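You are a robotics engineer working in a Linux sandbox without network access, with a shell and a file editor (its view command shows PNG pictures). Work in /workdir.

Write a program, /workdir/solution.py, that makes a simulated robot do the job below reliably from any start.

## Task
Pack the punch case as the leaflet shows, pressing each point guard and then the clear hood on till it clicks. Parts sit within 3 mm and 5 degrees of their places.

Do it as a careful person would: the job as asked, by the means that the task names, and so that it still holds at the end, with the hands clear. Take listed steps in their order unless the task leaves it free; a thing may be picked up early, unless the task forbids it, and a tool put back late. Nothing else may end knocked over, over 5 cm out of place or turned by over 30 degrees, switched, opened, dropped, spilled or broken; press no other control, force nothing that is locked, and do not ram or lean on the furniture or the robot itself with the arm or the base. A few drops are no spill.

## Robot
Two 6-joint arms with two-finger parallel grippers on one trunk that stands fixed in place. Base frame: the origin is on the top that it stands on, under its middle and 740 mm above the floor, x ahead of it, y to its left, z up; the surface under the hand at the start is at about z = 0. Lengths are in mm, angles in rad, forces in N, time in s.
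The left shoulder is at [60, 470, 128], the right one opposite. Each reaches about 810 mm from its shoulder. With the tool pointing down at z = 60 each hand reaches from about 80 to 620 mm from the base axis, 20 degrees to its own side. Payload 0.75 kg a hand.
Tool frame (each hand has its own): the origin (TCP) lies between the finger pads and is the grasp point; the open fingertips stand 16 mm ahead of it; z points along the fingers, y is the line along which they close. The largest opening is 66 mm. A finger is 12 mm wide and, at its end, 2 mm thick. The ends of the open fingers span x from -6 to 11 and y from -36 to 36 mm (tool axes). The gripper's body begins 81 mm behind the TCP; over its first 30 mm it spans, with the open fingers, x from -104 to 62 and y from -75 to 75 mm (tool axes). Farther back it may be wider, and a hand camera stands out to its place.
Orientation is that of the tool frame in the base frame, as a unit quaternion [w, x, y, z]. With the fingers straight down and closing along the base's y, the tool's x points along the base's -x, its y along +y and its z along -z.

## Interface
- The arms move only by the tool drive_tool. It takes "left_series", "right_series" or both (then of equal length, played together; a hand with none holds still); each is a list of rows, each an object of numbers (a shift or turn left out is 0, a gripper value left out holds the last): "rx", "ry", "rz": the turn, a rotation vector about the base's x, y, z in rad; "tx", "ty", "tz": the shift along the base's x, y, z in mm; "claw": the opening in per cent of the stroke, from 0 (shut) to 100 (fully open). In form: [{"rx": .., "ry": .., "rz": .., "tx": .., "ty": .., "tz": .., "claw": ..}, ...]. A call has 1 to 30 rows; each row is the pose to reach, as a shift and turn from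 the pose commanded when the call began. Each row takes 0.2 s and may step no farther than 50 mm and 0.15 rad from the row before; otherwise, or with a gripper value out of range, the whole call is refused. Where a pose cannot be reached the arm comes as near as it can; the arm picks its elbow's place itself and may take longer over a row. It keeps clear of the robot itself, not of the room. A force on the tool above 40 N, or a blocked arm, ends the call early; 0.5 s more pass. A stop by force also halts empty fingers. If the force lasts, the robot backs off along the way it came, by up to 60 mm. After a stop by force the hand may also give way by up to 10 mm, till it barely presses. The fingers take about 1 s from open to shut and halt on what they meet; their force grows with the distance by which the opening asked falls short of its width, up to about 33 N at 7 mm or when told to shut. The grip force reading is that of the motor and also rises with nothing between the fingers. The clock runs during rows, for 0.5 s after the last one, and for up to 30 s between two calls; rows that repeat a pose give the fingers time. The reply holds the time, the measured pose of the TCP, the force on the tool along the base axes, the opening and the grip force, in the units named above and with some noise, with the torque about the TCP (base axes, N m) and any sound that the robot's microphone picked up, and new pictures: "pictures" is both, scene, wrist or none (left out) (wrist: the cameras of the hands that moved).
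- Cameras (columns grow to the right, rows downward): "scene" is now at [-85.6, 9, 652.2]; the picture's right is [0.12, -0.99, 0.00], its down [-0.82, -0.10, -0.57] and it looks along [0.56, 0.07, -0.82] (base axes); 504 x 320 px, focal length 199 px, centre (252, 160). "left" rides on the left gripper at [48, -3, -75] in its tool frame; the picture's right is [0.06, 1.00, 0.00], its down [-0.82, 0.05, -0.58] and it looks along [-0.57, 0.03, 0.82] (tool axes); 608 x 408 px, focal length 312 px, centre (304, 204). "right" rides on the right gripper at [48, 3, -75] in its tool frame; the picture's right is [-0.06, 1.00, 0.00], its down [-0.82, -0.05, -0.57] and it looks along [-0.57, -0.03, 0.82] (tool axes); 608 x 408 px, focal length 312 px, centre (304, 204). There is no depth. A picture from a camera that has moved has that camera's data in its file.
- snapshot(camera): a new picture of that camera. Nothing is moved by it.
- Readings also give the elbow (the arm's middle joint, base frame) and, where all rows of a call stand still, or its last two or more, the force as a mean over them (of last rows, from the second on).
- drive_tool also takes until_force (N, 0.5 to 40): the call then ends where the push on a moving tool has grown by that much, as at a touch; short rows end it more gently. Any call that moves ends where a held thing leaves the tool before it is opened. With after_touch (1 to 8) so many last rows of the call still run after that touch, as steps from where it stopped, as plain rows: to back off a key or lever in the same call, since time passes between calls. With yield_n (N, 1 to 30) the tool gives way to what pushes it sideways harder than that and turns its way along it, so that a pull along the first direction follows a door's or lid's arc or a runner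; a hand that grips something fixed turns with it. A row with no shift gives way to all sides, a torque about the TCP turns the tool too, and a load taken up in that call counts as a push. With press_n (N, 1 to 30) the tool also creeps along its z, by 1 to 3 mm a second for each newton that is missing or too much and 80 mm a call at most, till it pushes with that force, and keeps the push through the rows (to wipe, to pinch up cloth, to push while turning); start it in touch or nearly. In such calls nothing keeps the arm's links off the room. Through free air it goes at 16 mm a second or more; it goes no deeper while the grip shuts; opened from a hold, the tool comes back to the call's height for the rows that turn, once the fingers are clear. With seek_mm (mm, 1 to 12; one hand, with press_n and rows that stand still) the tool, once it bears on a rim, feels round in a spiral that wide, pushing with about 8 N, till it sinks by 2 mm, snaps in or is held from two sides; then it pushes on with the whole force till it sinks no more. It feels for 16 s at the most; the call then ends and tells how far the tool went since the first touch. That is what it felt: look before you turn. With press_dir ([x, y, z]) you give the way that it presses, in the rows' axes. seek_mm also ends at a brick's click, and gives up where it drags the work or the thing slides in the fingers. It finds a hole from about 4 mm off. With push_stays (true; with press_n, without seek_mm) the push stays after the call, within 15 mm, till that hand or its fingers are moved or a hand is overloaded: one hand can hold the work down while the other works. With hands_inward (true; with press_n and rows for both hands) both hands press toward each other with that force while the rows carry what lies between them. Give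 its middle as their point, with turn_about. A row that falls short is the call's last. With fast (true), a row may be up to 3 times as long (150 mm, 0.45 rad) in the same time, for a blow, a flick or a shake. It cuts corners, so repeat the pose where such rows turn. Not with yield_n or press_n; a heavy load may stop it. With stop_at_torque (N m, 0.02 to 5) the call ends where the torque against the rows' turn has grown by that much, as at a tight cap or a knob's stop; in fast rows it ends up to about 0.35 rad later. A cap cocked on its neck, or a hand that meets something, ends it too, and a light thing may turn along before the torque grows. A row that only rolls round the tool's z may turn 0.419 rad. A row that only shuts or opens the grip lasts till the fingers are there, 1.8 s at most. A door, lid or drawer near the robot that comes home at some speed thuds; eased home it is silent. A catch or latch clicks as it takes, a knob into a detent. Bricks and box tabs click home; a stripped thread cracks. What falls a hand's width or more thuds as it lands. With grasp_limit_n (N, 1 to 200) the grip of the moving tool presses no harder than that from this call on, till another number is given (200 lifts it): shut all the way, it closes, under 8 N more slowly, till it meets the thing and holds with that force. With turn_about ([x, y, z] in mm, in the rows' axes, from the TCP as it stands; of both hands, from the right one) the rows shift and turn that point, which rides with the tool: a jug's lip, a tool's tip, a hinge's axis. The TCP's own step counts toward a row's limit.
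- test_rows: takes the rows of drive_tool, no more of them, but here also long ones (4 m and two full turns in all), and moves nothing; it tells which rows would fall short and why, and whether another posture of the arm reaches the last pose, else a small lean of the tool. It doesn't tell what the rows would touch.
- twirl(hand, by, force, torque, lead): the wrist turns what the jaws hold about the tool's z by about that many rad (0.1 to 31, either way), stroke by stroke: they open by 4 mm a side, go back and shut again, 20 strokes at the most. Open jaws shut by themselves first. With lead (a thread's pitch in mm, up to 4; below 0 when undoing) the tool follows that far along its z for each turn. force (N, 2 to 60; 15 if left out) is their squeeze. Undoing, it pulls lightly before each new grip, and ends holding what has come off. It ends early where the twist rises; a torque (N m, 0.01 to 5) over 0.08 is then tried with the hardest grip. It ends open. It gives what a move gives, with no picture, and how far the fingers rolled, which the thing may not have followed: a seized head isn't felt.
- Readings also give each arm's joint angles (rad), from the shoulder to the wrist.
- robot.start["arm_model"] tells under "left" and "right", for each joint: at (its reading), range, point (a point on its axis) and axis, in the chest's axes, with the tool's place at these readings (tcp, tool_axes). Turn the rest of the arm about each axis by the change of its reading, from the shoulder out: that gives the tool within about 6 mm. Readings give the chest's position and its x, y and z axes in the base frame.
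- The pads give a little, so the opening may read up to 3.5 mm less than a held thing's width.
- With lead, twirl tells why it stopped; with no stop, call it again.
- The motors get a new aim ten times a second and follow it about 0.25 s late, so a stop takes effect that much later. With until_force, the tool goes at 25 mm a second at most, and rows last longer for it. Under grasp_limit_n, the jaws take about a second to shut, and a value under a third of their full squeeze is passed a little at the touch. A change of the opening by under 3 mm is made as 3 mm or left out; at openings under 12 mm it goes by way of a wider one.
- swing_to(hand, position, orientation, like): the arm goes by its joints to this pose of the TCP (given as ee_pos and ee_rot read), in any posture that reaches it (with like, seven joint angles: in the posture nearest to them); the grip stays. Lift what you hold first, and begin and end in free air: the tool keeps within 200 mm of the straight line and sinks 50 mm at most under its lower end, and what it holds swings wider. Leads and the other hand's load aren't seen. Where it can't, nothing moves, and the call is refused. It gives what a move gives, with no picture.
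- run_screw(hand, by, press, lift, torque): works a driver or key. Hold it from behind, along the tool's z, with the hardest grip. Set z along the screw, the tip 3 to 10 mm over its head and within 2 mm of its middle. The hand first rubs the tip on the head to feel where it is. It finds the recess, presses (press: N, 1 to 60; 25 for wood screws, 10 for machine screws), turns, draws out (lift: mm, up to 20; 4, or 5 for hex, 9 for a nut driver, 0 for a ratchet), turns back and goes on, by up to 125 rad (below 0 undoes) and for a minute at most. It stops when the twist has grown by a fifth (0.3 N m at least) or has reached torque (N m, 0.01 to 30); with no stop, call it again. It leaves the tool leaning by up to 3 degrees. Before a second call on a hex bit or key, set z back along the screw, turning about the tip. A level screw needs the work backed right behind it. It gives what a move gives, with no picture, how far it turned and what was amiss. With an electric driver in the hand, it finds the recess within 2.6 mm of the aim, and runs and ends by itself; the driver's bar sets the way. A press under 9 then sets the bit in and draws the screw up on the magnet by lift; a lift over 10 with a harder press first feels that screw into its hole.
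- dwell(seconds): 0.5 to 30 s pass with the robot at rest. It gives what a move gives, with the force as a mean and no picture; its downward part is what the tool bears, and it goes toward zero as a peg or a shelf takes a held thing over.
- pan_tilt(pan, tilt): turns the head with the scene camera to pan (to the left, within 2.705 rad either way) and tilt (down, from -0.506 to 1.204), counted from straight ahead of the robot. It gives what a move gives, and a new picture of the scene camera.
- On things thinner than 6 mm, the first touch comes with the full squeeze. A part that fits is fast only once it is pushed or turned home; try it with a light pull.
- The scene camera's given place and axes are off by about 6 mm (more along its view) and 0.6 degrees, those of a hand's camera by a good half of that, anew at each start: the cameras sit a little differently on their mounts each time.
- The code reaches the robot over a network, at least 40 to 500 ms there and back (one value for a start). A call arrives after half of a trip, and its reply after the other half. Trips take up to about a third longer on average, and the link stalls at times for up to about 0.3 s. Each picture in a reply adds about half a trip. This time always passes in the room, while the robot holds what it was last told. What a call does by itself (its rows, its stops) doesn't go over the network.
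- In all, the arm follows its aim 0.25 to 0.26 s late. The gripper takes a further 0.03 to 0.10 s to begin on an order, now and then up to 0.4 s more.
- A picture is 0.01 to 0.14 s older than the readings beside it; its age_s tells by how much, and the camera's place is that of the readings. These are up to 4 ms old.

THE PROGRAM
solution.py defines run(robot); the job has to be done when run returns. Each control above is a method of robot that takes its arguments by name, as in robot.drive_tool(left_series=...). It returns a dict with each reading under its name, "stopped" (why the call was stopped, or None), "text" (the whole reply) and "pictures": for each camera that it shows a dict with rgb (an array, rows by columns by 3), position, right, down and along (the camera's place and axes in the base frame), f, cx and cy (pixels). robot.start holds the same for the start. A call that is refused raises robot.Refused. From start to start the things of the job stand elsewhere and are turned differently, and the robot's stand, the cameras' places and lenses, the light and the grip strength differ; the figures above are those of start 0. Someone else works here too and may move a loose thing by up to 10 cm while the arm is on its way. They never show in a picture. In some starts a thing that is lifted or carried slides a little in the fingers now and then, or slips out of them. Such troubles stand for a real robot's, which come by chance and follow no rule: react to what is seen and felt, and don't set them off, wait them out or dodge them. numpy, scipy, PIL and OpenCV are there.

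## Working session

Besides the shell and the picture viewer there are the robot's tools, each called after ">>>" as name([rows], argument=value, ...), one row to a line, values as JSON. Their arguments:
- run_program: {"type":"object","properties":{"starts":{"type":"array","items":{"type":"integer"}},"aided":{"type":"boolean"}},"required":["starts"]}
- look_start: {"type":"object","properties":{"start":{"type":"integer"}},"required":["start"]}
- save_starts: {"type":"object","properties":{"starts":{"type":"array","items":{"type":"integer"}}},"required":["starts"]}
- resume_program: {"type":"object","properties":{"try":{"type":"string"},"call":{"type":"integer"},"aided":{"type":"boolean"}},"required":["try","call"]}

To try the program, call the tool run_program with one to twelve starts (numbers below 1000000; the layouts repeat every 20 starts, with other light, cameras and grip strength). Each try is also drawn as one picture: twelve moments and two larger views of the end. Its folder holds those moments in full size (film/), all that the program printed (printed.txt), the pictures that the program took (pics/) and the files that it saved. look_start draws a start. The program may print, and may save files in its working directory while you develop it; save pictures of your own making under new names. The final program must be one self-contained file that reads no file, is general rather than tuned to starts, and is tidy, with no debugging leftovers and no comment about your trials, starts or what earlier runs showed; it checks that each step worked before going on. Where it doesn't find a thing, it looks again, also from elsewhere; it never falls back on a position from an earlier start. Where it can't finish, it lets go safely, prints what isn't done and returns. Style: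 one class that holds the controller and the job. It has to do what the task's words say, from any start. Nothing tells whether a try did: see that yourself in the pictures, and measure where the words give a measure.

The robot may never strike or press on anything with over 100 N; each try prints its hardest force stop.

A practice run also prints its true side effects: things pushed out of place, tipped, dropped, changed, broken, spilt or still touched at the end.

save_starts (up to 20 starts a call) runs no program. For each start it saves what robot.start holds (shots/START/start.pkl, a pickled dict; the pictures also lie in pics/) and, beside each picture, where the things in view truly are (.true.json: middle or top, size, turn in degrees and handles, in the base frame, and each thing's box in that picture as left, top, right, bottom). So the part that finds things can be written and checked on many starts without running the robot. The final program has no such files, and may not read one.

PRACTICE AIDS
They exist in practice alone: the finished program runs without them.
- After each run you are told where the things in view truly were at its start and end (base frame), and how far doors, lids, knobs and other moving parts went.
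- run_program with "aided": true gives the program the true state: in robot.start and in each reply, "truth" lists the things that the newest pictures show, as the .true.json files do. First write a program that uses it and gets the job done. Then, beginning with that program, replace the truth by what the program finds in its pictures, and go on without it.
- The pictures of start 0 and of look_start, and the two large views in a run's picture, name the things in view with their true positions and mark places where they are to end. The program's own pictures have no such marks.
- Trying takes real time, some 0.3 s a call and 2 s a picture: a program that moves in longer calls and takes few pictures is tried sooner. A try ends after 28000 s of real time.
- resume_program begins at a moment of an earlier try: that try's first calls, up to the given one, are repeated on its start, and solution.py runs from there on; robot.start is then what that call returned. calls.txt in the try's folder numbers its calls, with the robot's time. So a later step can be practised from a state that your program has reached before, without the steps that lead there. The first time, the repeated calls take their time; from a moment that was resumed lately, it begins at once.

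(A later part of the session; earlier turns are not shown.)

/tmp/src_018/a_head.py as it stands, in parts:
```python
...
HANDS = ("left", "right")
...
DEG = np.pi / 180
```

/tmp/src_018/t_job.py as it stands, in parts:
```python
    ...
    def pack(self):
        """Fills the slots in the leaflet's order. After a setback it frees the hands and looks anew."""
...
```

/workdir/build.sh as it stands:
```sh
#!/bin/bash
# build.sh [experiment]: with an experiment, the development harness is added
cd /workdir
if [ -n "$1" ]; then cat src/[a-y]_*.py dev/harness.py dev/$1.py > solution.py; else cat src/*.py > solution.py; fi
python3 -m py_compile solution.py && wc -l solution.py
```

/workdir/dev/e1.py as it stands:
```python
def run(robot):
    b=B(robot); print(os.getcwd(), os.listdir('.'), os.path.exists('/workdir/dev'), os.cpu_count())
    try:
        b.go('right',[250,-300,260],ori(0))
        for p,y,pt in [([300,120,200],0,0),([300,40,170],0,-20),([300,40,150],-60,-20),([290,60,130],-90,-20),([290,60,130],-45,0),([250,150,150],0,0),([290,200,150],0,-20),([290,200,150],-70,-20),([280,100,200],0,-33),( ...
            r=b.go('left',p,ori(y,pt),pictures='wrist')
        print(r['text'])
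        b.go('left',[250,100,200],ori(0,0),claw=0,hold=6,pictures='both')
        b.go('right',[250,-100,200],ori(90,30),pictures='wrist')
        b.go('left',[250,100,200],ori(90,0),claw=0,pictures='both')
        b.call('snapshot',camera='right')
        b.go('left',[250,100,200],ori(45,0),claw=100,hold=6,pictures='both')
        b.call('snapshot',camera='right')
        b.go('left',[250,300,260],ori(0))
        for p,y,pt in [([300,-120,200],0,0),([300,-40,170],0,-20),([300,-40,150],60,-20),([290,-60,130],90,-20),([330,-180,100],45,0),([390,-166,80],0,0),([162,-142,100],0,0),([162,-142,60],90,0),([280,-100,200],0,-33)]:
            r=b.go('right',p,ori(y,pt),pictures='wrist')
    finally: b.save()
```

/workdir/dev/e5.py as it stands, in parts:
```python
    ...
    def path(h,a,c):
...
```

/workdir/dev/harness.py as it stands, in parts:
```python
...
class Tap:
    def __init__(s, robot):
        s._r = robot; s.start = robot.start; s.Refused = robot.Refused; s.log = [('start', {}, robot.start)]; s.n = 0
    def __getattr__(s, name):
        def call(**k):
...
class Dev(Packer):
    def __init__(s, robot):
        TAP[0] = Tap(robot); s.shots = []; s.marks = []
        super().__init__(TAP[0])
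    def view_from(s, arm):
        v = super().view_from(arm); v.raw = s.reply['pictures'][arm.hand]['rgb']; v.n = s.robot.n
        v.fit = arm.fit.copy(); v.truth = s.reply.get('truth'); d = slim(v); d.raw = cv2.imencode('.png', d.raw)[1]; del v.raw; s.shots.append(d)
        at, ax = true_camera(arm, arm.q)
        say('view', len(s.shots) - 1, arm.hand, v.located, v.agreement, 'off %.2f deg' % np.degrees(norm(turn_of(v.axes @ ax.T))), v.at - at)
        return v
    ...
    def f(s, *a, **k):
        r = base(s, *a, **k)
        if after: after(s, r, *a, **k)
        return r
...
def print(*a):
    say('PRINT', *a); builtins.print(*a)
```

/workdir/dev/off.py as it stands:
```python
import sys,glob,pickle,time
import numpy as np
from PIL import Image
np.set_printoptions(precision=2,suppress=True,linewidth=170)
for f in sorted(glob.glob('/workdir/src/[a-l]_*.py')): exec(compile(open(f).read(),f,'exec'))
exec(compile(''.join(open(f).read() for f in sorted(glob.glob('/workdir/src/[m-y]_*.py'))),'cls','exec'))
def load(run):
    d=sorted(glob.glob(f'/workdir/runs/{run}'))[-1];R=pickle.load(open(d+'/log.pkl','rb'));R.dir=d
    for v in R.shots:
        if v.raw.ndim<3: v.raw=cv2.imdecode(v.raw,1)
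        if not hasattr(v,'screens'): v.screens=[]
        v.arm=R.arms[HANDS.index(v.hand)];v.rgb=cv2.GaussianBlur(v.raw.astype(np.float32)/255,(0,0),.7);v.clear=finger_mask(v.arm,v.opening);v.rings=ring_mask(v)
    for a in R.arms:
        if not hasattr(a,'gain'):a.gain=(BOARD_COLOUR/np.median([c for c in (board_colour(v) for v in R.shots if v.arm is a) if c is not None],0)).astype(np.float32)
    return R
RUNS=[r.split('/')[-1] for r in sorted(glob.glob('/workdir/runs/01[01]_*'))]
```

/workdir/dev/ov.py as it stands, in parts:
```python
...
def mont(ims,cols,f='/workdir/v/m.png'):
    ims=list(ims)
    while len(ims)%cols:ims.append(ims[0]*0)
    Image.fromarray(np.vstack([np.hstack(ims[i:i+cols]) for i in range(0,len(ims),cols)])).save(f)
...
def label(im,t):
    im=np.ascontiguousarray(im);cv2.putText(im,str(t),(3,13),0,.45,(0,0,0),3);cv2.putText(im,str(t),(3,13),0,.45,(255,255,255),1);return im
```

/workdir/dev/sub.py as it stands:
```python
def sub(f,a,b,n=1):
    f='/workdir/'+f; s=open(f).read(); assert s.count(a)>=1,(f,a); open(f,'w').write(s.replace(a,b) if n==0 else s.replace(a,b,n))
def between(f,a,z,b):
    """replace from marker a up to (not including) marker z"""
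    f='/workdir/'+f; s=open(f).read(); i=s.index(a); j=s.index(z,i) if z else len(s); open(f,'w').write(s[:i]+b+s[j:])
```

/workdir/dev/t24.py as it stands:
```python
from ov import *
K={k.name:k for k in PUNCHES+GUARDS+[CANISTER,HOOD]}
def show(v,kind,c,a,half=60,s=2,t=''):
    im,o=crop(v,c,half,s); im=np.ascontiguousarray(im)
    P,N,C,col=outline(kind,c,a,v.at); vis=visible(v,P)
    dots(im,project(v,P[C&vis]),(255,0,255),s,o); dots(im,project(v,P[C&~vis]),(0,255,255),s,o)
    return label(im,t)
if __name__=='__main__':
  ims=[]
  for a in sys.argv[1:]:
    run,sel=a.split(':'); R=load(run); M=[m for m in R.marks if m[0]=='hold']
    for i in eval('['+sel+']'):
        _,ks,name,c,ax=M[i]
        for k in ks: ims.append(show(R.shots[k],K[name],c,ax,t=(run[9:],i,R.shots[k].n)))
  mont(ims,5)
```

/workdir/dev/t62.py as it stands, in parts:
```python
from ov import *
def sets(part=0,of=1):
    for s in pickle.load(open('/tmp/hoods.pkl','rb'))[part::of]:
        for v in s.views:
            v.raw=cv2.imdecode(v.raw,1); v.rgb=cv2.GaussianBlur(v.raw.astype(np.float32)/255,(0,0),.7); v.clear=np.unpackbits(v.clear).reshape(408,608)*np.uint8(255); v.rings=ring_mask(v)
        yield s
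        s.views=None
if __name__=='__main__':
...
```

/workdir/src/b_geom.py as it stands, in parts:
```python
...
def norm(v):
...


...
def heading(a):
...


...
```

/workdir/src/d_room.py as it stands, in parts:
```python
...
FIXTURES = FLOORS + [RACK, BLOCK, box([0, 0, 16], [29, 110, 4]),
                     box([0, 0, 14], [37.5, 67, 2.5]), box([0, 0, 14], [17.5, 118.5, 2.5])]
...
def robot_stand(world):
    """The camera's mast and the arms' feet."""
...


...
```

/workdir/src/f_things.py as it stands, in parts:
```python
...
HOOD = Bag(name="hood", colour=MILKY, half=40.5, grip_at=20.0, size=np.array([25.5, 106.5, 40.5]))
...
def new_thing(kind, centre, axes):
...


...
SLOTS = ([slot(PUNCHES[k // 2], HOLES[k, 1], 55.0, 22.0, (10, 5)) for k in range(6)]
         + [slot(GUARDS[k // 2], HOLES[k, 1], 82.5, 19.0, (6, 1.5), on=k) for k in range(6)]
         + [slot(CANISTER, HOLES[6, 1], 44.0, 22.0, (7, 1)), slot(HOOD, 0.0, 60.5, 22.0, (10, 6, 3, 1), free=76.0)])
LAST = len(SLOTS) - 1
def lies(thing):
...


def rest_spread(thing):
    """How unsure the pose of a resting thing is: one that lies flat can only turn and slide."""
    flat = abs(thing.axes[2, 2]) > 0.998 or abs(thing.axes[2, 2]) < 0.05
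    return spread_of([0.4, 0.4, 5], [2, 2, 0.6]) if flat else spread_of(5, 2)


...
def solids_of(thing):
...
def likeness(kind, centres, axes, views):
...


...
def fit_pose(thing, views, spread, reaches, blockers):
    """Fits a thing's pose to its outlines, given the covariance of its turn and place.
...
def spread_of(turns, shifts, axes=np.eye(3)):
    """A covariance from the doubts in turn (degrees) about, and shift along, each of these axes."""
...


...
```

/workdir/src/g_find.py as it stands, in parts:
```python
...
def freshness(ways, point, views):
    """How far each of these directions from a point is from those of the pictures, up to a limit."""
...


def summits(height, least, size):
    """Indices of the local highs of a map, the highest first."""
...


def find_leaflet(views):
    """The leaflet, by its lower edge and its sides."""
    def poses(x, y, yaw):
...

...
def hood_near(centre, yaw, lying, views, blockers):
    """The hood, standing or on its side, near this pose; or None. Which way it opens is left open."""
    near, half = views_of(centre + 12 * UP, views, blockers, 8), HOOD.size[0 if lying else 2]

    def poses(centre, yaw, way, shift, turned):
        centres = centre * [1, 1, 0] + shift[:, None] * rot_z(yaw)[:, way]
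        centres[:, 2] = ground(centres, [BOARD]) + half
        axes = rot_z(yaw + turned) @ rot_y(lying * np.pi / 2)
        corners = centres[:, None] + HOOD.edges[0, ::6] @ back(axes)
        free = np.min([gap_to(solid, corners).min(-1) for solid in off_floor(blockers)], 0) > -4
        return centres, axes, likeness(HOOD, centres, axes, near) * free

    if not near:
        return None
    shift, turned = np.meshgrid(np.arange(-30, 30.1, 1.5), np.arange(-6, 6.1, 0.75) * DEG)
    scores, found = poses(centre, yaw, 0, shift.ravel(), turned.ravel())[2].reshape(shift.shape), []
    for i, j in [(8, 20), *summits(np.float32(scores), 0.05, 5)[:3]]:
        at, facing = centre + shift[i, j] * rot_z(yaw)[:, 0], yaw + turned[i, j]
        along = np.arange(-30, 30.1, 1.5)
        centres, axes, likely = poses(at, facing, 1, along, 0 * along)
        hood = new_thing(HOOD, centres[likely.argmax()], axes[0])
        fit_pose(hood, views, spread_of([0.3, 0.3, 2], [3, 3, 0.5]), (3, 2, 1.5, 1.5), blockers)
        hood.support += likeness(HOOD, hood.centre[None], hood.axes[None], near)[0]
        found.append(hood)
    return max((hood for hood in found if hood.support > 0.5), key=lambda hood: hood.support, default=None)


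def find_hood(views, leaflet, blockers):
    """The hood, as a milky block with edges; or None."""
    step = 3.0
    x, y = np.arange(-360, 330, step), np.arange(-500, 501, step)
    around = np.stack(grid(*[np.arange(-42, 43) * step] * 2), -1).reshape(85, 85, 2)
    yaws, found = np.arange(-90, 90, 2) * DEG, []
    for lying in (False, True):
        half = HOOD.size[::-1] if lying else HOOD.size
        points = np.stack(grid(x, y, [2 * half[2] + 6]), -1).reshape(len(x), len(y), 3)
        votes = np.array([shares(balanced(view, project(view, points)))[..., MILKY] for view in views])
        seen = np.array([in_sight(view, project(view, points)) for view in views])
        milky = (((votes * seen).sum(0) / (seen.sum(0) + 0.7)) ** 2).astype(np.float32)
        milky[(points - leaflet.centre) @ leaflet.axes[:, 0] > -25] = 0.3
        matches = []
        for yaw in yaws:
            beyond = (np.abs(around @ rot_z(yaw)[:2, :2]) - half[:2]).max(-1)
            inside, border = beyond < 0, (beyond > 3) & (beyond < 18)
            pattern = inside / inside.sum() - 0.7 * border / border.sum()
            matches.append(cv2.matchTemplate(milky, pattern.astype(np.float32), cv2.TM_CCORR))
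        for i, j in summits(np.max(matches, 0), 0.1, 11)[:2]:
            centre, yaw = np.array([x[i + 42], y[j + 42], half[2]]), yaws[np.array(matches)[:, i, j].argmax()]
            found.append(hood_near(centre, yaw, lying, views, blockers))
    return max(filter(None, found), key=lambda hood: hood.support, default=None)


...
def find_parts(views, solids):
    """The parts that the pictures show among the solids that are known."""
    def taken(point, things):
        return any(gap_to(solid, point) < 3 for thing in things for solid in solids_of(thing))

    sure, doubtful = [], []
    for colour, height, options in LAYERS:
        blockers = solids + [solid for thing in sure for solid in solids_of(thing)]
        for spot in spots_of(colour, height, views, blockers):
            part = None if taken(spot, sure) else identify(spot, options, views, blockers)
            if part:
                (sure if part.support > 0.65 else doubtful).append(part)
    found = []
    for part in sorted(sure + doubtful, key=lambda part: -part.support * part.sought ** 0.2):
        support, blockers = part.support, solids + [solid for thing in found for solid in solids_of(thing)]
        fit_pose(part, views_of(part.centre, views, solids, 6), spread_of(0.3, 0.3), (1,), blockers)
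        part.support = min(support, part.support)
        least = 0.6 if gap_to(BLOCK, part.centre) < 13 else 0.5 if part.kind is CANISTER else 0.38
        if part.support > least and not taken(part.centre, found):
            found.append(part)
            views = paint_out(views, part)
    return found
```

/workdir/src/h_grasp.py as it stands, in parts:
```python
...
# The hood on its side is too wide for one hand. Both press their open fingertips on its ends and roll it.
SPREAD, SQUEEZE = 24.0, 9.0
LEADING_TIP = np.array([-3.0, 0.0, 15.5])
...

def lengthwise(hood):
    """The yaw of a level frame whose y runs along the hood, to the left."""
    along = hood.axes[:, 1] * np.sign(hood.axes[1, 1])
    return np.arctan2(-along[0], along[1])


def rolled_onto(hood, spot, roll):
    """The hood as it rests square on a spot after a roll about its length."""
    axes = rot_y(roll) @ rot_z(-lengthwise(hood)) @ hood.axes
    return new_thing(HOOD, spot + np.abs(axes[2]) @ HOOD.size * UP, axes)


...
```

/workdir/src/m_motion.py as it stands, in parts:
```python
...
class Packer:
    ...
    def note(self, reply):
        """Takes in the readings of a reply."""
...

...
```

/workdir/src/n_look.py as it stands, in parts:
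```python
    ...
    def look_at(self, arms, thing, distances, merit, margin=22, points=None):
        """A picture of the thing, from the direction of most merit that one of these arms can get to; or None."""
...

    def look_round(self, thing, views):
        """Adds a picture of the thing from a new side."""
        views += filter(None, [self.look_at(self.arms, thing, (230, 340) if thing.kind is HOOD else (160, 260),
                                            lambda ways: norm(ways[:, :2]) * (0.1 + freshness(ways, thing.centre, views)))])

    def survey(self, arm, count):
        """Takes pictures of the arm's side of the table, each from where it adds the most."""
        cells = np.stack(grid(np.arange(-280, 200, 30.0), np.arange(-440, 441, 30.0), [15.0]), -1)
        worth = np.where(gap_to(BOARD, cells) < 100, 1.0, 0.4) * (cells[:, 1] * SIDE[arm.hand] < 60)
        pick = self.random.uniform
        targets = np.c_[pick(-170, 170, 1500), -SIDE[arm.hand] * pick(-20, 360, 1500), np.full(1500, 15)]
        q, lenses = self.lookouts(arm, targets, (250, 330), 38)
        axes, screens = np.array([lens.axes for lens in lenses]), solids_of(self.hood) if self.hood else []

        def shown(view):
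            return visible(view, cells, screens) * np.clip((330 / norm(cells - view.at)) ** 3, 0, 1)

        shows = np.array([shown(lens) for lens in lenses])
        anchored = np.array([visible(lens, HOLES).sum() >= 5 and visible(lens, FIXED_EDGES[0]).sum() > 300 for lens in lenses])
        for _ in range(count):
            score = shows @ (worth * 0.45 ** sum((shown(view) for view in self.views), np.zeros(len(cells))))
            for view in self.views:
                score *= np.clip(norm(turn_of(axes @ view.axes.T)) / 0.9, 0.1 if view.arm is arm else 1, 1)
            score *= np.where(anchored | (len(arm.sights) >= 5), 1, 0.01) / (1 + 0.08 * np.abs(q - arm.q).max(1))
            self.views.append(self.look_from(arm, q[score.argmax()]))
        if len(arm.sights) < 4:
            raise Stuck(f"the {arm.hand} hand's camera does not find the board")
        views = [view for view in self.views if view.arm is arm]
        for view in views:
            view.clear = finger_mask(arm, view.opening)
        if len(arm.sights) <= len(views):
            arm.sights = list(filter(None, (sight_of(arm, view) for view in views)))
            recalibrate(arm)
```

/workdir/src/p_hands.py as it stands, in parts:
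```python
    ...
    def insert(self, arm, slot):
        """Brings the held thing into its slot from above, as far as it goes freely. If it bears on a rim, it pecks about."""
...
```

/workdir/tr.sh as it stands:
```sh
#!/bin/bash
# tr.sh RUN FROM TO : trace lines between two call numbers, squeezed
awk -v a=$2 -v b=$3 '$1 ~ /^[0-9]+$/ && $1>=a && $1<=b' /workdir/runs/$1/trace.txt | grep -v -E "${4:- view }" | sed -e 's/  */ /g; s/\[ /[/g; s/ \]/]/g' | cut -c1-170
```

```bash
cd /workdir/dev; cat > /tmp/fix5.py <<'E'
import sys; sys.path.insert(0,'/workdir/dev')
from sub import *
between('src/g_find.py','    if not near:\n        return None\n    shift, turned','def find_hood(','''    found = []
    for reach in (30, 8) if near else ():
        along = np.arange(-reach, reach + 0.1, 1.5 if reach > 10 else 1)
        shift, turned = np.meshgrid(along, np.linspace(-1, 1, 17) * (6 if reach > 10 else 3) * DEG)
        scores = poses(centre, yaw, 0, shift.ravel(), turned.ravel())[2].reshape(shift.shape)
        for i, j in [(8, len(along) // 2), *summits(np.float32(scores), 0.05, 5)[:2]]:
            centres, axes, likely = poses(centre + shift[i, j] * heading(yaw), yaw + turned[i, j], 1, along, 0 * along)
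            hood = new_thing(HOOD, centres[likely.argmax()], axes[0])
            fit_pose(hood, views, spread_of([0.3, 0.3, 2], [3, 3, 0.5]), (3, 2, 1.5, 1.5), blockers)
            hood.support += likeness(HOOD, hood.centre[None], hood.axes[None], near)[0]
            found.append(hood)
        found.sort(key=lambda hood: -hood.support)
        centre, yaw = found[0].centre, lengthwise(found[0])
    return found[0] if found and found[0].support > 0.58 else None


''')
between('src/h_grasp.py','def lengthwise(','def rolled_onto','')
sub('src/f_things.py','def rest_spread(','''def lengthwise(hood):
    """The yaw of a level frame whose y runs along the hood, to the left."""
    along = hood.axes[:, 1] * np.sign(hood.axes[1, 1])
    return np.arctan2(-along[0], along[1])


def rest_spread(''')
E
python3 /tmp/fix5.py; cat > t63.py <<'E'
from t62 import *
import off
src=open('/workdir/src/g_find.py').read().replace('support > 0.58','support > 0'); exec(src,off.__dict__)
for s in sets(int(sys.argv[1]),2):
    lf=find_leaflet(s.views); B=FIXTURES+robot_stand(s.world)+solids_of(lf); h=off.find_hood(s.views,lf,B); t=new_thing(HOOD,s.centre,s.axes)
    F=[off.hood_near(s.centre+d,lengthwise(t),l,s.views,B) for d,l in (([0,70,0],lies(t)),([-180,0,0],lies(t)),([0,0,0],not lies(t)))]
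    print(s.run,s.n,h and ('%.1f %.1f sup %.2f'%(norm((h.centre-s.centre)[:2]),np.degrees(lengthwise(h)-lengthwise(t)),h.support)),'false',*['%.2f'%(f.support if f else 0) for f in F],flush=True)
E
(python3 t63.py 0 > /tmp/a0 & python3 t63.py 1 > /tmp/a1; wait); sort /tmp/a0 /tmp/a1 | sed -e 's/  */ /g; s/\[ /[/g; s/ \]/]/g; s/_start/_/' | paste - - 
```

```text
010_1 28 0.5 0.0 sup 0.91 false 0.60 0.24 0.46	010_15 26 1.0 -0.3 sup 1.05 false 0.76 0.24 0.61
010_9 28 1.0 0.3 sup 0.89 false 0.56 0.26 0.37	011_0 25 0.7 -0.2 sup 0.83 false 0.55 0.27 0.38
011_11 27 0.4 -0.4 sup 1.15 false 0.71 0.38 0.57	011_13 29 0.2 -0.1 sup 0.90 false 0.56 0.27 0.40
011_14 28 1.2 -0.1 sup 1.01 false 0.60 0.29 0.43	011_18 24 0.3 0.0 sup 0.89 false 0.57 0.33 0.39
011_3 25 0.6 -0.0 sup 0.84 false 0.59 0.35 0.39	011_8 26 1.2 -0.1 sup 0.76 false 0.54 0.26 0.34
012_15 29 0.9 -0.7 sup 0.95 false 0.64 0.30 0.51	012_3 29 0.3 0.1 sup 0.94 false 0.63 0.29 0.42
012_8 30 0.4 -0.0 sup 0.92 false 0.65 0.30 0.38	012_9 28 1.5 0.3 sup 1.01 false 0.71 0.32 0.40
013_1 28 0.5 -0.0 sup 0.96 false 0.70 0.26 0.52	013_15 27 0.8 -0.6 sup 0.89 false 0.61 0.29 0.52
013_8 30 0.3 0.1 sup 0.93 false 0.69 0.29 0.38	014_0 30 0.2 0.0 sup 0.86 false 0.57 0.25 0.40
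014_1 29 0.3 -0.1 sup 0.96 false 0.66 0.27 0.59	014_11 27 1.0 -0.5 sup 1.13 false 0.75 0.32 0.47
014_15 28 1.2 -0.4 sup 0.89 false 0.50 0.27 0.44	014_9 30 1.3 0.2 sup 1.02 false 0.71 0.32 0.39
015_0 30 0.4 -0.0 sup 0.82 false 0.56 0.29 0.27	015_1 33 0.3 0.1 sup 0.99 false 0.63 0.30 0.38
015_11 30 0.5 -0.5 sup 1.07 false 0.77 0.28 0.48	015_15 33 1.3 -0.5 sup 0.87 false 0.64 0.28 0.35
015_9 31 0.4 0.2 sup 1.05 false 0.68 0.26 0.47	016_0 30 0.7 0.0 sup 0.77 false 0.54 0.28 0.32
016_1 33 0.5 -0.1 sup 0.90 false 0.62 0.32 0.47	016_11 31 0.8 -0.3 sup 1.00 false 0.68 0.33 0.50
016_12 34 0.7 0.3 sup 0.93 false 0.58 0.32 0.37	016_7 30 1.0 0.5 sup 0.96 false 0.65 0.30 0.38
018_1 33 0.7 -0.1 sup 0.92 false 0.64 0.32 0.40	018_14 248 1.1 0.1 sup 1.06 false 0.47 0.23 0.55
018_14 31 1.3 -0.4 sup 1.04 false 0.65 0.29 0.36	018_14 502 0.2 -0.4 sup 0.91 false 0.41 0.47 0.56
018_9 32 0.3 0.2 sup 1.05 false 0.64 0.29 0.46	018_9 390 0.3 0.1 sup 0.74 false 0.45 0.31 0.47
018_9 505 1.5 0.1 sup 0.84 false 0.51 0.39 0.45	019_0 31 0.4 0.0 sup 0.73 false 0.51 0.28 0.30
019_1 30 0.2 -0.0 sup 0.95 false 0.60 0.28 0.35	019_12 31 0.6 0.0 sup 1.06 false 0.68 0.27 0.46
019_12 58 2.6 -1.8 sup 0.86 false 0.56 0.25 0.57	019_12 89 0.3 -0.2 sup 0.86 false 0.55 0.28 0.50
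019_15 28 0.8 -0.5 sup 1.08 false 0.72 0.26 0.62	019_15 58 0.6 -0.5 sup 0.96 false 0.66 0.28 0.37
019_15 88 1.7 -0.4 sup 0.90 false 0.51 0.26 0.41	019_9 31 0.2 0.2 sup 1.00 false 0.65 0.27 0.37
019_9 63 0.4 0.3 sup 1.07 false 0.70 0.27 0.46	019_9 92 0.8 0.3 sup 1.10 false 0.76 0.32 0.48
```

```bash
cd /workdir/dev; cat > /tmp/fix6.py <<'E'
import sys; sys.path.insert(0,'/workdir/dev')
from sub import *
between('src/g_find.py','    found = []\n    for reach in (30, 8)','            hood = new_thing(HOOD, centres[likely','''    found = []
    for reach, step, swing in ((30, 1.5, 6), (8, 1, 3)) if near else ():
        along = np.arange(-4 * reach, 4 * reach + 0.1, step)
        shift, turned = np.meshgrid(np.arange(-reach, reach + 0.1, step), np.linspace(-swing, swing, 17) * DEG)
        scores = poses(centre, yaw, 0, shift.ravel(), turned.ravel())[2].reshape(shift.shape)
        for i, j in [(8, shift.shape[1] // 2), *summits(np.float32(scores), 0.05, 5)[:2]]:
            centres, axes, likely = poses(centre + shift[i, j] * heading(yaw), yaw + turned[i, j], 1, along, 0 * along)
''')
between('src/n_look.py','    def look_round(','    def survey(','''    def look_round(self, thing, views):
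        """Adds a picture of the thing from a new side. The hood shows best from high up, against the board."""
        distances, steep = ((230, 340), 3) if thing.kind is HOOD else ((160, 260), 0)
        views += filter(None, [self.look_at(self.arms, thing, distances, lambda ways: (1.3 * ways[:, 2]) ** steep
                                            * norm(ways[:, :2]) * (0.1 + freshness(ways, thing.centre, views)))])

''')
sub('dev/harness.py','''    def __init__(s, robot):
        s._r = robot; s.start = robot.start;''','''    def __init__(s, robot):
        start = robot.start if len(robot.start.get('pictures') or ()) == 3 else robot.drive_tool(left_series=[{'tx': 0}], right_series=[{'tx': 0}], pictures='both')
        s._r = robot; s.start = start;''')
E
python3 /tmp/fix6.py; (python3 t63.py 0 > /tmp/a0 & python3 t63.py 1 > /tmp/a1; wait); sort /tmp/a0 /tmp/a1 | awk '$3>1.6 || $6<0.75' ; cd ..; ./build.sh x_hood; sed -n '700,706p' runs/018_start14/calls.txt | cut -c1-150
```

```text
018_start14 502 33.6 -0.3 sup 0.63 false 0.63 0.46 0.56
018_start9 390 0.3 0.1 sup 0.74 false 0.84 0.32 0.43
019_start0 31 0.4 0.0 sup 0.73 false 0.73 0.28 0.30
019_start12 58 2.6 -1.8 sup 0.86 false 0.91 0.25 0.56
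019_start15 88 1.7 -0.4 sup 0.90 false 0.92 0.32 0.41
2343 solution.py
700 2752.7 s drive_tool
701 2754.6 s drive_tool
702 2760.9 s drive_tool
703 2763.1 s drive_tool
704 2769.6 s drive_tool
705 2794.2 s drive_tool
706 2801.9 s drive_tool
```

```bash
cd /workdir/dev; cat > /tmp/fix7.py <<'E'
import sys; sys.path.insert(0,'/workdir/dev')
from sub import *
between('src/g_find.py','    found = []\n    for reach, step, swing','        found.sort(key','''    found = []
    for reach, far, step, swing in ((30, 30, 1.5, 6), (8, 120, 1.5, 3), (6, 8, 1, 3)) if near else ():
        along = np.arange(-far, far + 0.1, step)
        shift, turned = np.meshgrid(np.arange(-reach, reach + 0.1, step), np.linspace(-swing, swing, 17) * DEG)
        scores = poses(centre, yaw, 0, shift.ravel(), turned.ravel())[2].reshape(shift.shape)
        for i, j in [(8, shift.shape[1] // 2), *summits(np.float32(scores), 0.05, 5)[:2]]:
            centres, axes, likely = poses(centre + shift[i, j] * heading(yaw), yaw + turned[i, j], 1, along, 0 * along)
            hood = new_thing(HOOD, centres[likely.argmax()], axes[0])
            fit_pose(hood, views, spread_of([0.3, 0.3, 2], [3, 3, 0.5]), (3, 2, 1.5, 1.5), blockers)
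            hood.support += likeness(HOOD, hood.centre[None], hood.axes[None], near)[0]
            found.append(hood)
''')
E
python3 /tmp/fix7.py; (python3 t62.py 0 > /tmp/a0 & python3 t62.py 1 > /tmp/a1; wait); sort /tmp/a0 /tmp/a1 | sed -e 's/  */ /g; s/\[ /[/g; s/ \]/]/g; s/| true.*\] /| /' | grep -E "^01[89]" | paste - -; cd ..; ./build.sh x_hood
```

```text
018_start1 33 S [0.1 -0.6 -0.5] -0.0 sup 0.92 | 0.61 5s	018_start14 248 L [0.6 0.9 -0.] -0.0 sup 1.06 | 0.64 4s
018_start14 31 L [0.9 0.9 -0.4] -0.1 sup 1.04 | 0.62 4s	018_start14 502 L [0. 0.2 -0.2] -0.1 sup 0.90 | 0.59 4s
018_start9 32 L [0.3 0. -1.4] -0.0 sup 1.05 | 0.63 5s	018_start9 390 L [0. 0.6 -0.3] -0.0 sup 0.74 | 0.52 4s
018_start9 505 L [0.7 -1.3 -1.2] -0.0 sup 0.84 | 0.50 5s	019_start0 31 S [0.2 0.3 -1.3] -0.0 sup 0.73 | 0.48 4s
019_start1 30 S [0.1 -0.2 -0.9] 0.0 sup 0.95 | 0.61 4s	019_start12 31 S [0.5 -0.4 -0.4] 0.0 sup 1.06 | 0.61 3s
019_start12 58 S [-2.6 -0.5 0.] -1.8 sup 0.86 | 0.58 4s	019_start12 89 S [0.3 -0.2 0.] 0.0 sup 0.86 | 0.58 4s
019_start15 28 L [0.3 0.8 -0.5] 0.0 sup 1.08 | 0.66 4s	019_start15 58 L [0.2 0.6 0.1] -0.1 sup 0.96 | 0.59 4s
019_start15 88 L [0.3 1.5 -0.2] 0.0 sup 0.92 | 0.58 4s	019_start9 31 L [0.1 0.2 -1.] 0.0 sup 1.00 | 0.58 4s
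019_start9 63 L [-0.1 -0.3 -0.6] 0.0 sup 1.07 | 0.59 4s	019_start9 92 L [0.2 0.8 -0.6] 0.0 sup 1.10 | 0.59 4s
2343 solution.py
```

>>> resume_program(try="018_start14", call=704)

```text
start 14: the program ran to its end; ended at 2941 s after 30 calls; force stops 1, the hardest at 40 N; side effects: none; picture: runs/020_start14/film.png
truly, at the start (base frame, mm): small order punch middle [264.0, 167.0, 48.0], turned -90.0 degrees; small order punch middle [316.0, 215.0, 48.0], turned -90.0 degrees; medium order punch middle [264.0, 263.0, 48.0], turned -90.0 degrees; medium order punch middle [316.0, 167.0, 48.0], turned -90.0 degrees; large order punch middle [382.0, 164.0, 47.0], turned -118.0 degrees; large order punch middle [365.0, 342.0, 10.0], turned 2.0 degrees; silica gel canister middle [281.0, -136.0, 36.0], turned 113.0 degrees; red point guard middle [153.0, -253.0, 7.0], turned -179.0 degrees; red point guard middle [216.0, -48.0, 19.0], turned -164.0 degrees; yellow point guard middle [193.0, -93.0, 20.0], turned -140.0 degrees; yellow point guard middle [433.0, -195.0, 20.0], turned 134.0 degrees; green point guard middle [249.0, -248.0, 24.0], turned 89.0 degrees; green point guard middle [328.0, -184.0, 24.0], turned -118.0 degrees; clear case hood middle [395.0, -46.0, 38.0], turned -99.0 degrees; case foot middle [290.0, 10.0, 27.0], turned -90.0 degrees; punch case board middle [310.0, 10.0, 11.0], turned -90.0 degrees
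truly, at the end (base frame, mm): small order punch middle [290.0, 68.0, 55.0], turned -119.0 degrees; small order punch middle [290.0, 97.0, 55.0], turned -73.0 degrees; medium order punch middle [290.0, 10.0, 55.0], turned -108.0 degrees; medium order punch middle [290.0, 39.0, 55.0], turned -99.0 degrees; large order punch middle [290.0, -19.0, 55.0], turned -139.0 degrees; large order punch middle [290.0, -48.0, 55.0], turned 110.0 degrees; silica gel canister middle [291.0, -77.0, 44.0], turned 136.0 degrees; red point guard middle [290.0, 68.0, 83.0], turned -55.0 degrees; red point guard middle [290.0, 97.0, 83.0], turned 139.0 degrees; yellow point guard middle [290.0, 39.0, 83.0], turned -92.0 degrees; yellow point guard middle [290.0, 10.0, 83.0], turned -82.0 degrees; green point guard middle [290.0, -48.0, 83.0], turned 111.0 degrees; green point guard middle [290.0, -19.0, 83.0], turned -104.0 degrees; clear case hood middle [397.0, -37.0, 38.0], turned -99.0 degrees; case foot middle [290.0, 10.0, 27.0], turned -90.0 degrees; punch case board middle [310.0, 10.0, 11.0], turned -90.0 degrees
 in survey
    raise Stuck(f"the {arm.hand} hand's camera does not find the board")
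<run_path>.Stuck: the right hand's camera does not find the board
```

```bash
cd /workdir; ./tr.sh 020_start14 0 40 xxx | cut -c1-100; cat runs/020_start14/printed.txt | tail -5
```

```text
6 view 0 left True (222, 291) off 0.07 deg [0.27 -0.19 0.19]
7 view 1 left False (184, 275) off 0.00 deg [0. 0. 0.]
9 view 2 left False (180, 295) off 0.00 deg [0. 0. 0.]
10 view 3 left True (249, 287) off 0.07 deg [-0.27 -0.08 -0.07]
11 view 4 left True (232, 318) off 0.12 deg [-0.21 0.35 -0.13]
14 view 5 left True (226, 320) off 0.01 deg [-0.03 -0.03 0.01]
15 view 6 left False (167, 329) off 0.00 deg [0. 0. 0.]
16 view 7 left True (251, 337) off 0.02 deg [0.06 0.03 0.02]
20 view 8 right False (181, 295) off 0.00 deg [0. 0. 0.]
21 view 9 right False (218, 345) off 0.00 deg [0. 0. 0.]
22 view 10 right False (156, 276) off 0.00 deg [0. 0. 0.]
23 view 11 right True (227, 279) off 0.03 deg [0.12 0.08 0.05]
24 view 12 right True (233, 314) off 0.07 deg [0.32 -0.17 0.2]
26 view 13 right False (196, 275) off 0.00 deg [0. 0. 0.]
28 view 14 right False (206, 361) off 0.00 deg [0. 0. 0.]
29 view 15 right True (251, 314) off 0.01 deg [0. 0.01 -0.]
29 Traceback (most recent call last):
29 real 90 cpu 39
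 in survey
    raise Stuck(f"the {arm.hand} hand's camera does not find the board")
<run_path>.Stuck: the right hand's camera does not find the board
```

```bash
cd /workdir; cat > dev/x_late.py <<'E'
def experiment(p):
    p.packed = {k: new_thing(s.kind, s.centre, s.axes) for k, s in enumerate(SLOTS[:LAST])}; p.done = set(range(LAST))
    globals()['PATIENCE'] = 1
    p.pack()
E
./build.sh x_late
```

```text
2340 solution.py
```

>>> resume_program(try="018_start14", call=704)

```text
start 14: the program ran to its end; ended at 3246 s after 93 calls; force stops 0; side effects: none; picture: runs/021_start14/film.png
truly, at the start (base frame, mm): small order punch middle [264.0, 167.0, 48.0], turned -90.0 degrees; small order punch middle [316.0, 215.0, 48.0], turned -90.0 degrees; medium order punch middle [264.0, 263.0, 48.0], turned -90.0 degrees; medium order punch middle [316.0, 167.0, 48.0], turned -90.0 degrees; large order punch middle [382.0, 164.0, 47.0], turned -118.0 degrees; large order punch middle [365.0, 342.0, 10.0], turned 2.0 degrees; silica gel canister middle [281.0, -136.0, 36.0], turned 113.0 degrees; red point guard middle [153.0, -253.0, 7.0], turned -179.0 degrees; red point guard middle [216.0, -48.0, 19.0], turned -164.0 degrees; yellow point guard middle [193.0, -93.0, 20.0], turned -140.0 degrees; yellow point guard middle [433.0, -195.0, 20.0], turned 134.0 degrees; green point guard middle [249.0, -248.0, 24.0], turned 89.0 degrees; green point guard middle [328.0, -184.0, 24.0], turned -118.0 degrees; clear case hood middle [395.0, -46.0, 38.0], turned -99.0 degrees; case foot middle [290.0, 10.0, 27.0], turned -90.0 degrees; punch case board middle [310.0, 10.0, 11.0], turned -90.0 degrees
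truly, at the end (base frame, mm): small order punch middle [290.0, 68.0, 55.0], turned -119.0 degrees; small order punch middle [290.0, 97.0, 55.0], turned -73.0 degrees; medium order punch middle [290.0, 10.0, 55.0], turned -108.0 degrees; medium order punch middle [290.0, 39.0, 55.0], turned -99.0 degrees; large order punch middle [290.0, -19.0, 55.0], turned -139.0 degrees; large order punch middle [290.0, -48.0, 55.0], turned 110.0 degrees; silica gel canister middle [291.0, -77.0, 44.0], turned 136.0 degrees; red point guard middle [290.0, 68.0, 83.0], turned -55.0 degrees; red point guard middle [290.0, 97.0, 83.0], turned 139.0 degrees; yellow point guard middle [290.0, 39.0, 83.0], turned -92.0 degrees; yellow point guard middle [290.0, 10.0, 83.0], turned -82.0 degrees; green point guard middle [290.0, -48.0, 83.0], turned 111.0 degrees; green point guard middle [290.0, -19.0, 83.0], turned -104.0 degrees; clear case hood middle [395.0, -54.0, 38.0], turned -101.0 degrees; cloth middle [226.0, -670.0, 21.0], its own corners [[136.0, -755.0, 10.0], [136.0, -649.0, 7.0], [304.0, -665.0, 1.0], [238.0, -773.0, 6.0]], 23% lying open
setback: the hood is not between the hands
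setback: the hood is not between the hands
not done: hood
```

```bash
cd /workdir; ./tr.sh 021_start14 25 400 " view | IN [0-9] | IN 1[012] "
```

```text
28 IN 13 False [2. -1.08 0.53] tilt 1.7 sup 0.34/750
28 stock leaflet [266. 19. 136.] [0.5 -0. 0.9] 0.85
28 stock hood [108. -46. 37.] [1. -0.2 -0.] 0.93
28 === slot 13
33 hood [107.74 -44.29 37.18] [0.99 -0.17 -0.] yaw -9.5 sup 0.81
33 closed True
33 ROLL w11 [-85. 0. 12.] [0. 32. 7.]
38 settle 0.89 [0.17 -1.03 1.34]
40 settle 0.27 [-0.09 -0.35 -0.39]
41 both (0, 0) [107.54 -44.77 36.89 -0.17 0.] [126.41 60.35 39.84] [90.27 -150.27 41.33] gap 213.7 [-0.1, 0.7, 0.3] [-6.2, -6.0, -2.5]
42 both (0, 9.0) [107.54 -44.77 36.89 -0.17 0.] [123.92 61.74 36.47] [90.49 -148.87 41.77] gap 213.3 [1.4, 10.5, -1.9] [-1.4, -13.0, -1.2]
43 both (9.0, 9.0) [107.54 -44.77 152. -0.17 0.] [115.41 47.5 151.29] [84.93 -140.15 156.75] gap 190.2 [2.5, -3.0, -1.5] [0.8, 1.7, -1.7]
44 both (4.5, 0) [107.54 -44.77 152. -0.17 0.] [128.37 76.05 147.1] [85.42 -165.24 155.04] gap 245.2 [0.5, 0.5, -3.4] [0.8, 0.0, -2.7]
44 PRINT setback: the hood is not between the hands
44 SETBACK <run_path>.Lost: the hood is not between the hands ['fill', 'upright_hood', 'roll_hood']
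45 grip 34.6 -> 34.6 0.0
46 grip 34.6 -> 34.6 0.0
71 IN 13 False [0.94 0.51 3.01] tilt 1.7 sup 0.36/419
71 stock leaflet [266. 20. 136.] [0.5 -0. 0.9] 0.75
71 stock hood [106. -52. 38.] [1. -0.2 -0.] 1.02
71 === slot 13
76 hood [106.11 -53.28 36.67] [0.98 -0.17 -0.] yaw -10.0 sup 1.05
76 closed True
76 ROLL w11 [-85. 0. 12.] [0. 24. 7.]
82 settle 0.72 [-0.78 0.2 -1.08]
84 settle 0.41 [-0.26 0.45 -0.34]
85 both (0, 0) [106.03 -53.28 36.55 -0.17 0.] [124.93 52.65 39.65] [87.49 -159.27 39.74] gap 215.2 [1.9, -2.4, 0.3] [-3.1, -2.3, -0.5]
86 both (0, 9.0) [106.03 -53.28 36.55 -0.17 0.] [124.97 51.32 40.5] [88.37 -158.79 39.62] gap 213.3 [2.2, 9.7, 0.7] [-4.6, -13.2, -2.1]
87 both (9.0, 9.0) [106.03 -53.28 152. -0.17 0.] [113.45 38.09 150.36] [82.98 -149. 155.8] gap 189.6 [0.6, -1.7, -3.3] [-6.5, -3.3, -5.8]
88 both (4.5, 0) [106.03 -53.28 152. -0.17 0.] [128.1 67.32 146.41] [83.14 -173.79 152.94] gap 245.4 [11.2, -9.9, 2.1] [-3.0, -1.5, -4.5]
88 PRINT setback: the hood is not between the hands
88 SETBACK <run_path>.Lost: the hood is not between the hands ['fill', 'upright_hood', 'roll_hood']
89 grip 35.2 -> 35.2 0.0
90 grip 35.0 -> 35.0 0.2
92 PRINT not done: hood
92 real 218 cpu 57
```

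View /workdir/runs/021_start14/film.png

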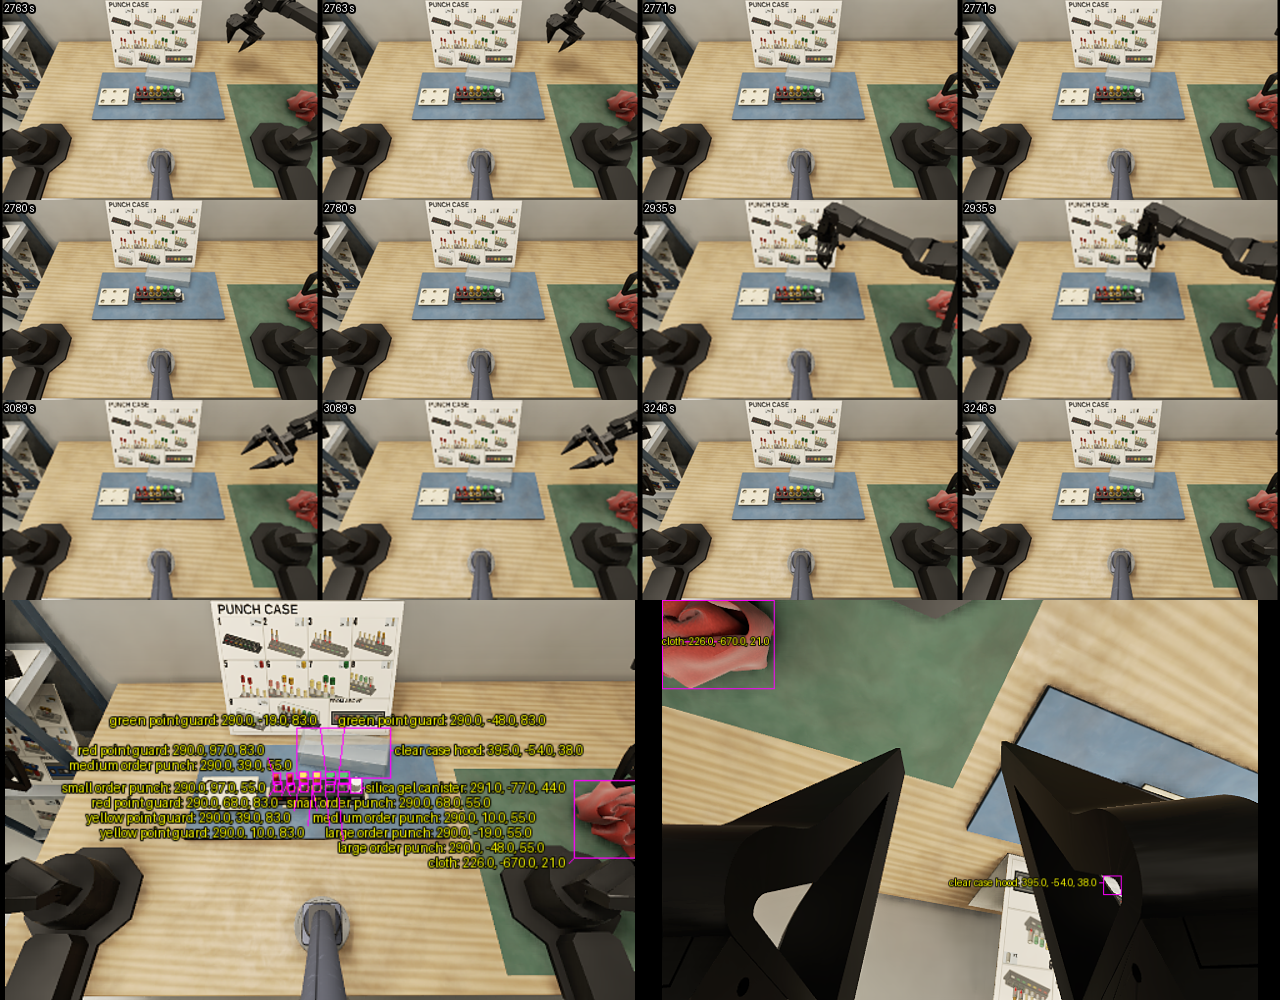

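```bash
cd /workdir; cat > dev/x_late2.py <<'E'
_both = Dev.both
def both(s, plan, rows, out, f):
    if f[0] == f[1] > 0:
        for k in range(0, min(len(rows), 8), 1):
            tips = _both(s, plan, rows[k:k + 2], out, f)
            s.note(s.robot.drive_tool(left_series=[{'tx': 0}] * 2, right_series=[{'tx': 0}] * 2, pictures='both'))
            for a in s.arms: s.view_from(a)
            if norm(tips[0] - tips[1]) < 205: break
        return tips
    return _both(s, plan, rows, out, f)
Dev.both = both
def experiment(p):
    p.packed = {k: new_thing(s.kind, s.centre, s.axes) for k, s in enumerate(SLOTS[:LAST])}; p.done = set(range(LAST))
    globals()['PATIENCE'] = 0
    p.pack()
E
./build.sh x_late2
```

```text
2351 solution.py
```

>>> resume_program(try="018_start14", call=704)

```text
start 14: the program ran to its end; ended at 3042 s after 61 calls; force stops 0; side effects: none; picture: runs/022_start14/film.png
truly, at the start (base frame, mm): small order punch middle [264.0, 167.0, 48.0], turned -90.0 degrees; small order punch middle [316.0, 215.0, 48.0], turned -90.0 degrees; medium order punch middle [264.0, 263.0, 48.0], turned -90.0 degrees; medium order punch middle [316.0, 167.0, 48.0], turned -90.0 degrees; large order punch middle [382.0, 164.0, 47.0], turned -118.0 degrees; large order punch middle [365.0, 342.0, 10.0], turned 2.0 degrees; silica gel canister middle [281.0, -136.0, 36.0], turned 113.0 degrees; red point guard middle [153.0, -253.0, 7.0], turned -179.0 degrees; red point guard middle [216.0, -48.0, 19.0], turned -164.0 degrees; yellow point guard middle [193.0, -93.0, 20.0], turned -140.0 degrees; yellow point guard middle [433.0, -195.0, 20.0], turned 134.0 degrees; green point guard middle [249.0, -248.0, 24.0],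 turned 89.0 degrees; green point guard middle [328.0, -184.0, 24.0], turned -118.0 degrees; clear case hood middle [395.0, -46.0, 38.0], turned -99.0 degrees; case foot middle [290.0, 10.0, 27.0], turned -90.0 degrees; punch case board middle [310.0, 10.0, 11.0], turned -90.0 degrees
truly, at the end (base frame, mm): small order punch middle [290.0, 68.0, 55.0], turned -119.0 degrees; small order punch middle [290.0, 97.0, 55.0], turned -73.0 degrees; medium order punch middle [290.0, 10.0, 55.0], turned -108.0 degrees; medium order punch middle [290.0, 39.0, 55.0], turned -99.0 degrees; large order punch middle [290.0, -19.0, 55.0], turned -139.0 degrees; large order punch middle [290.0, -48.0, 55.0], turned 110.0 degrees; silica gel canister middle [291.0, -77.0, 44.0], turned 136.0 degrees; red point guard middle [290.0, 68.0, 83.0], turned -55.0 degrees; red point guard middle [290.0, 97.0, 83.0], turned 139.0 degrees; yellow point guard middle [290.0, 39.0, 83.0], turned -92.0 degrees; yellow point guard middle [290.0, 10.0, 83.0], turned -82.0 degrees; green point guard middle [290.0, -48.0, 83.0], turned 111.0 degrees; green point guard middle [290.0, -19.0, 83.0], turned -104.0 degrees; clear case hood middle [397.0, -48.0, 38.0], turned -100.0 degrees; cloth middle [226.0, -670.0, 21.0], its own corners [[136.0, -755.0, 10.0], [136.0, -649.0, 7.0], [304.0, -665.0, 1.0], [238.0, -773.0, 6.0]], 23% lying open
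setback: the hood is not between the hands
not done: hood
```

```bash
cd /workdir; ./tr.sh 022_start14 33 400 " view | IN [0-9] | IN 1[012] "
```

```text
33 hood [107.69 -45.14 37.14] [0.99 -0.17 -0.] yaw -9.5 sup 0.84
33 closed True
33 ROLL w11 [-85. 0. 12.] [0. 32. 7.]
38 settle 0.85 [-0.53 -1.16 -0.59]
41 settle 0.54 [0.03 -0.81 -0.68]
42 both (0, 0) [107.56 -45.88 36.81 -0.17 0.] [126.85 59.94 38.98] [90.59 -151.48 40.33] gap 214.5 [8.7, -4.0, 2.4] [-2.9, -1.9, -1.5]
43 both (0, 9.0) [107.56 -45.88 36.81 -0.17 0.] [124.86 59.48 39.2] [88.15 -150.52 39.96] gap 213.2 [12.0, 1.7, 1.5] [-2.5, -11.1, -0.3]
44 both (9.0, 9.0) [107.56 -45.88 42.3 -0.17 0.] [125.88 59.6 42.49] [89.38 -150.5 44.01] gap 213.2 [-8.6, 17.4, -2.4] [7.8, -4.8, -0.9]
46 both (9.0, 9.0) [107.56 -45.88 47.78 -0.17 0.] [126.68 58.78 45.56] [89.13 -150.93 49.1] gap 213.1 [14.9, 1.4, -0.3] [-5.0, -13.1, -3.6]
48 both (9.0, 9.0) [107.56 -45.88 53.27 -0.17 0.] [125.3 59.3 46.85] [88.5 -150.73 54.04] gap 213.4 [14.7, -0.1, -3.1] [-9.9, -14.5, -4.6]
50 both (9.0, 9.0) [107.56 -45.88 58.75 -0.17 0.] [123.78 60.5 50.41] [90.27 -150.06 59.42] gap 213.4 [18.5, -2.0, -1.8] [6.6, -4.6, -0.6]
52 both (9.0, 9.0) [107.56 -45.88 64.24 -0.17 0.] [122.98 59.62 57.42] [89.99 -150.86 66.43] gap 213.2 [-0.7, 11.2, -5.1] [11.5, -2.4, -1.7]
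54 both (9.0, 9.0) [107.56 -45.88 69.72 -0.17 0.] [115.3 49.3 65.34] [86.2 -142.21 76.86] gap 194.1 [2.6, -0.2, -3.0] [-2.2, -0.5, -1.0]
56 both (4.5, 0) [107.56 -45.88 152. -0.17 0.] [127.52 73.96 147.58] [86.84 -166.54 152.9] gap 244.0 [7.0, -5.0, -0.7] [9.3, 3.8, 1.0]
56 PRINT setback: the hood is not between the hands
56 SETBACK <run_path>.Lost: the hood is not between the hands ['fill', 'upright_hood', 'roll_hood']
57 grip 34.6 -> 34.6 0.1
58 grip 34.6 -> 34.6 0.1
60 PRINT not done: hood
60 real 129 cpu 34
```

```bash
cd /workdir/dev; cat > t64.py <<'E'
from t24 import *
R=load('022_start14'); ims=[]
for h in HANDS:
  for v in R.shots:
    if v.n in (45,49,51,53) and v.hand==h: ims.append(label(cv2.resize(v.raw[60:,70:-70],(320,238),interpolation=cv2.INTER_AREA),(h,v.n)))
mont(ims,4)
E
python3 t64.py; ls ../runs/022_start14/pics | tail -8
```

```text
831_scene.json
831_scene.png
833_left.json
833_left.png
833_right.json
833_right.png
833_scene.json
833_scene.png
```

View /workdir/v/m.png

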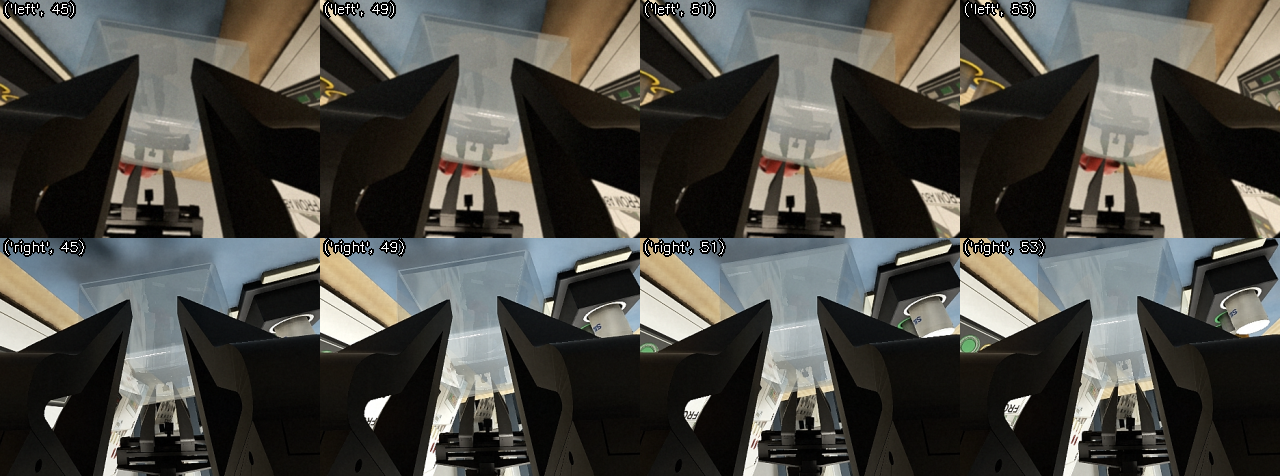

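```bash
cd /workdir; sed -i 's/^SPREAD, SQUEEZE = 24.0, 9.0/SPREAD, SQUEEZE = 24.0, 18.0/' src/h_grasp.py; cat > dev/x_late2.py <<'E'
_both = Dev.both
def both(s, plan, rows, out, f):
    if f[0] == f[1] > 0:
        step = 2 if not getattr(s, 'lifted', 0) else 8
        s.lifted = 1
        for k in range(0, len(rows) - 1, step):
            tips = _both(s, plan, rows[k:k + step + 1], out, f)
            s.note(s.robot.drive_tool(left_series=[{'tx': 0}] * 2, right_series=[{'tx': 0}] * 2, pictures='wrist'))
            for a in s.arms: s.view_from(a)
            if norm(tips[0] - tips[1]) < 200: break
        return tips
    return _both(s, plan, rows, out, f)
Dev.both = both
def experiment(p):
    p.packed = {k: new_thing(s.kind, s.centre, s.axes) for k, s in enumerate(SLOTS[:LAST])}; p.done = set(range(LAST))
    globals()['PATIENCE'] = 0
    p.pack()
E
./build.sh x_late2
```

```text
2353 solution.py
```

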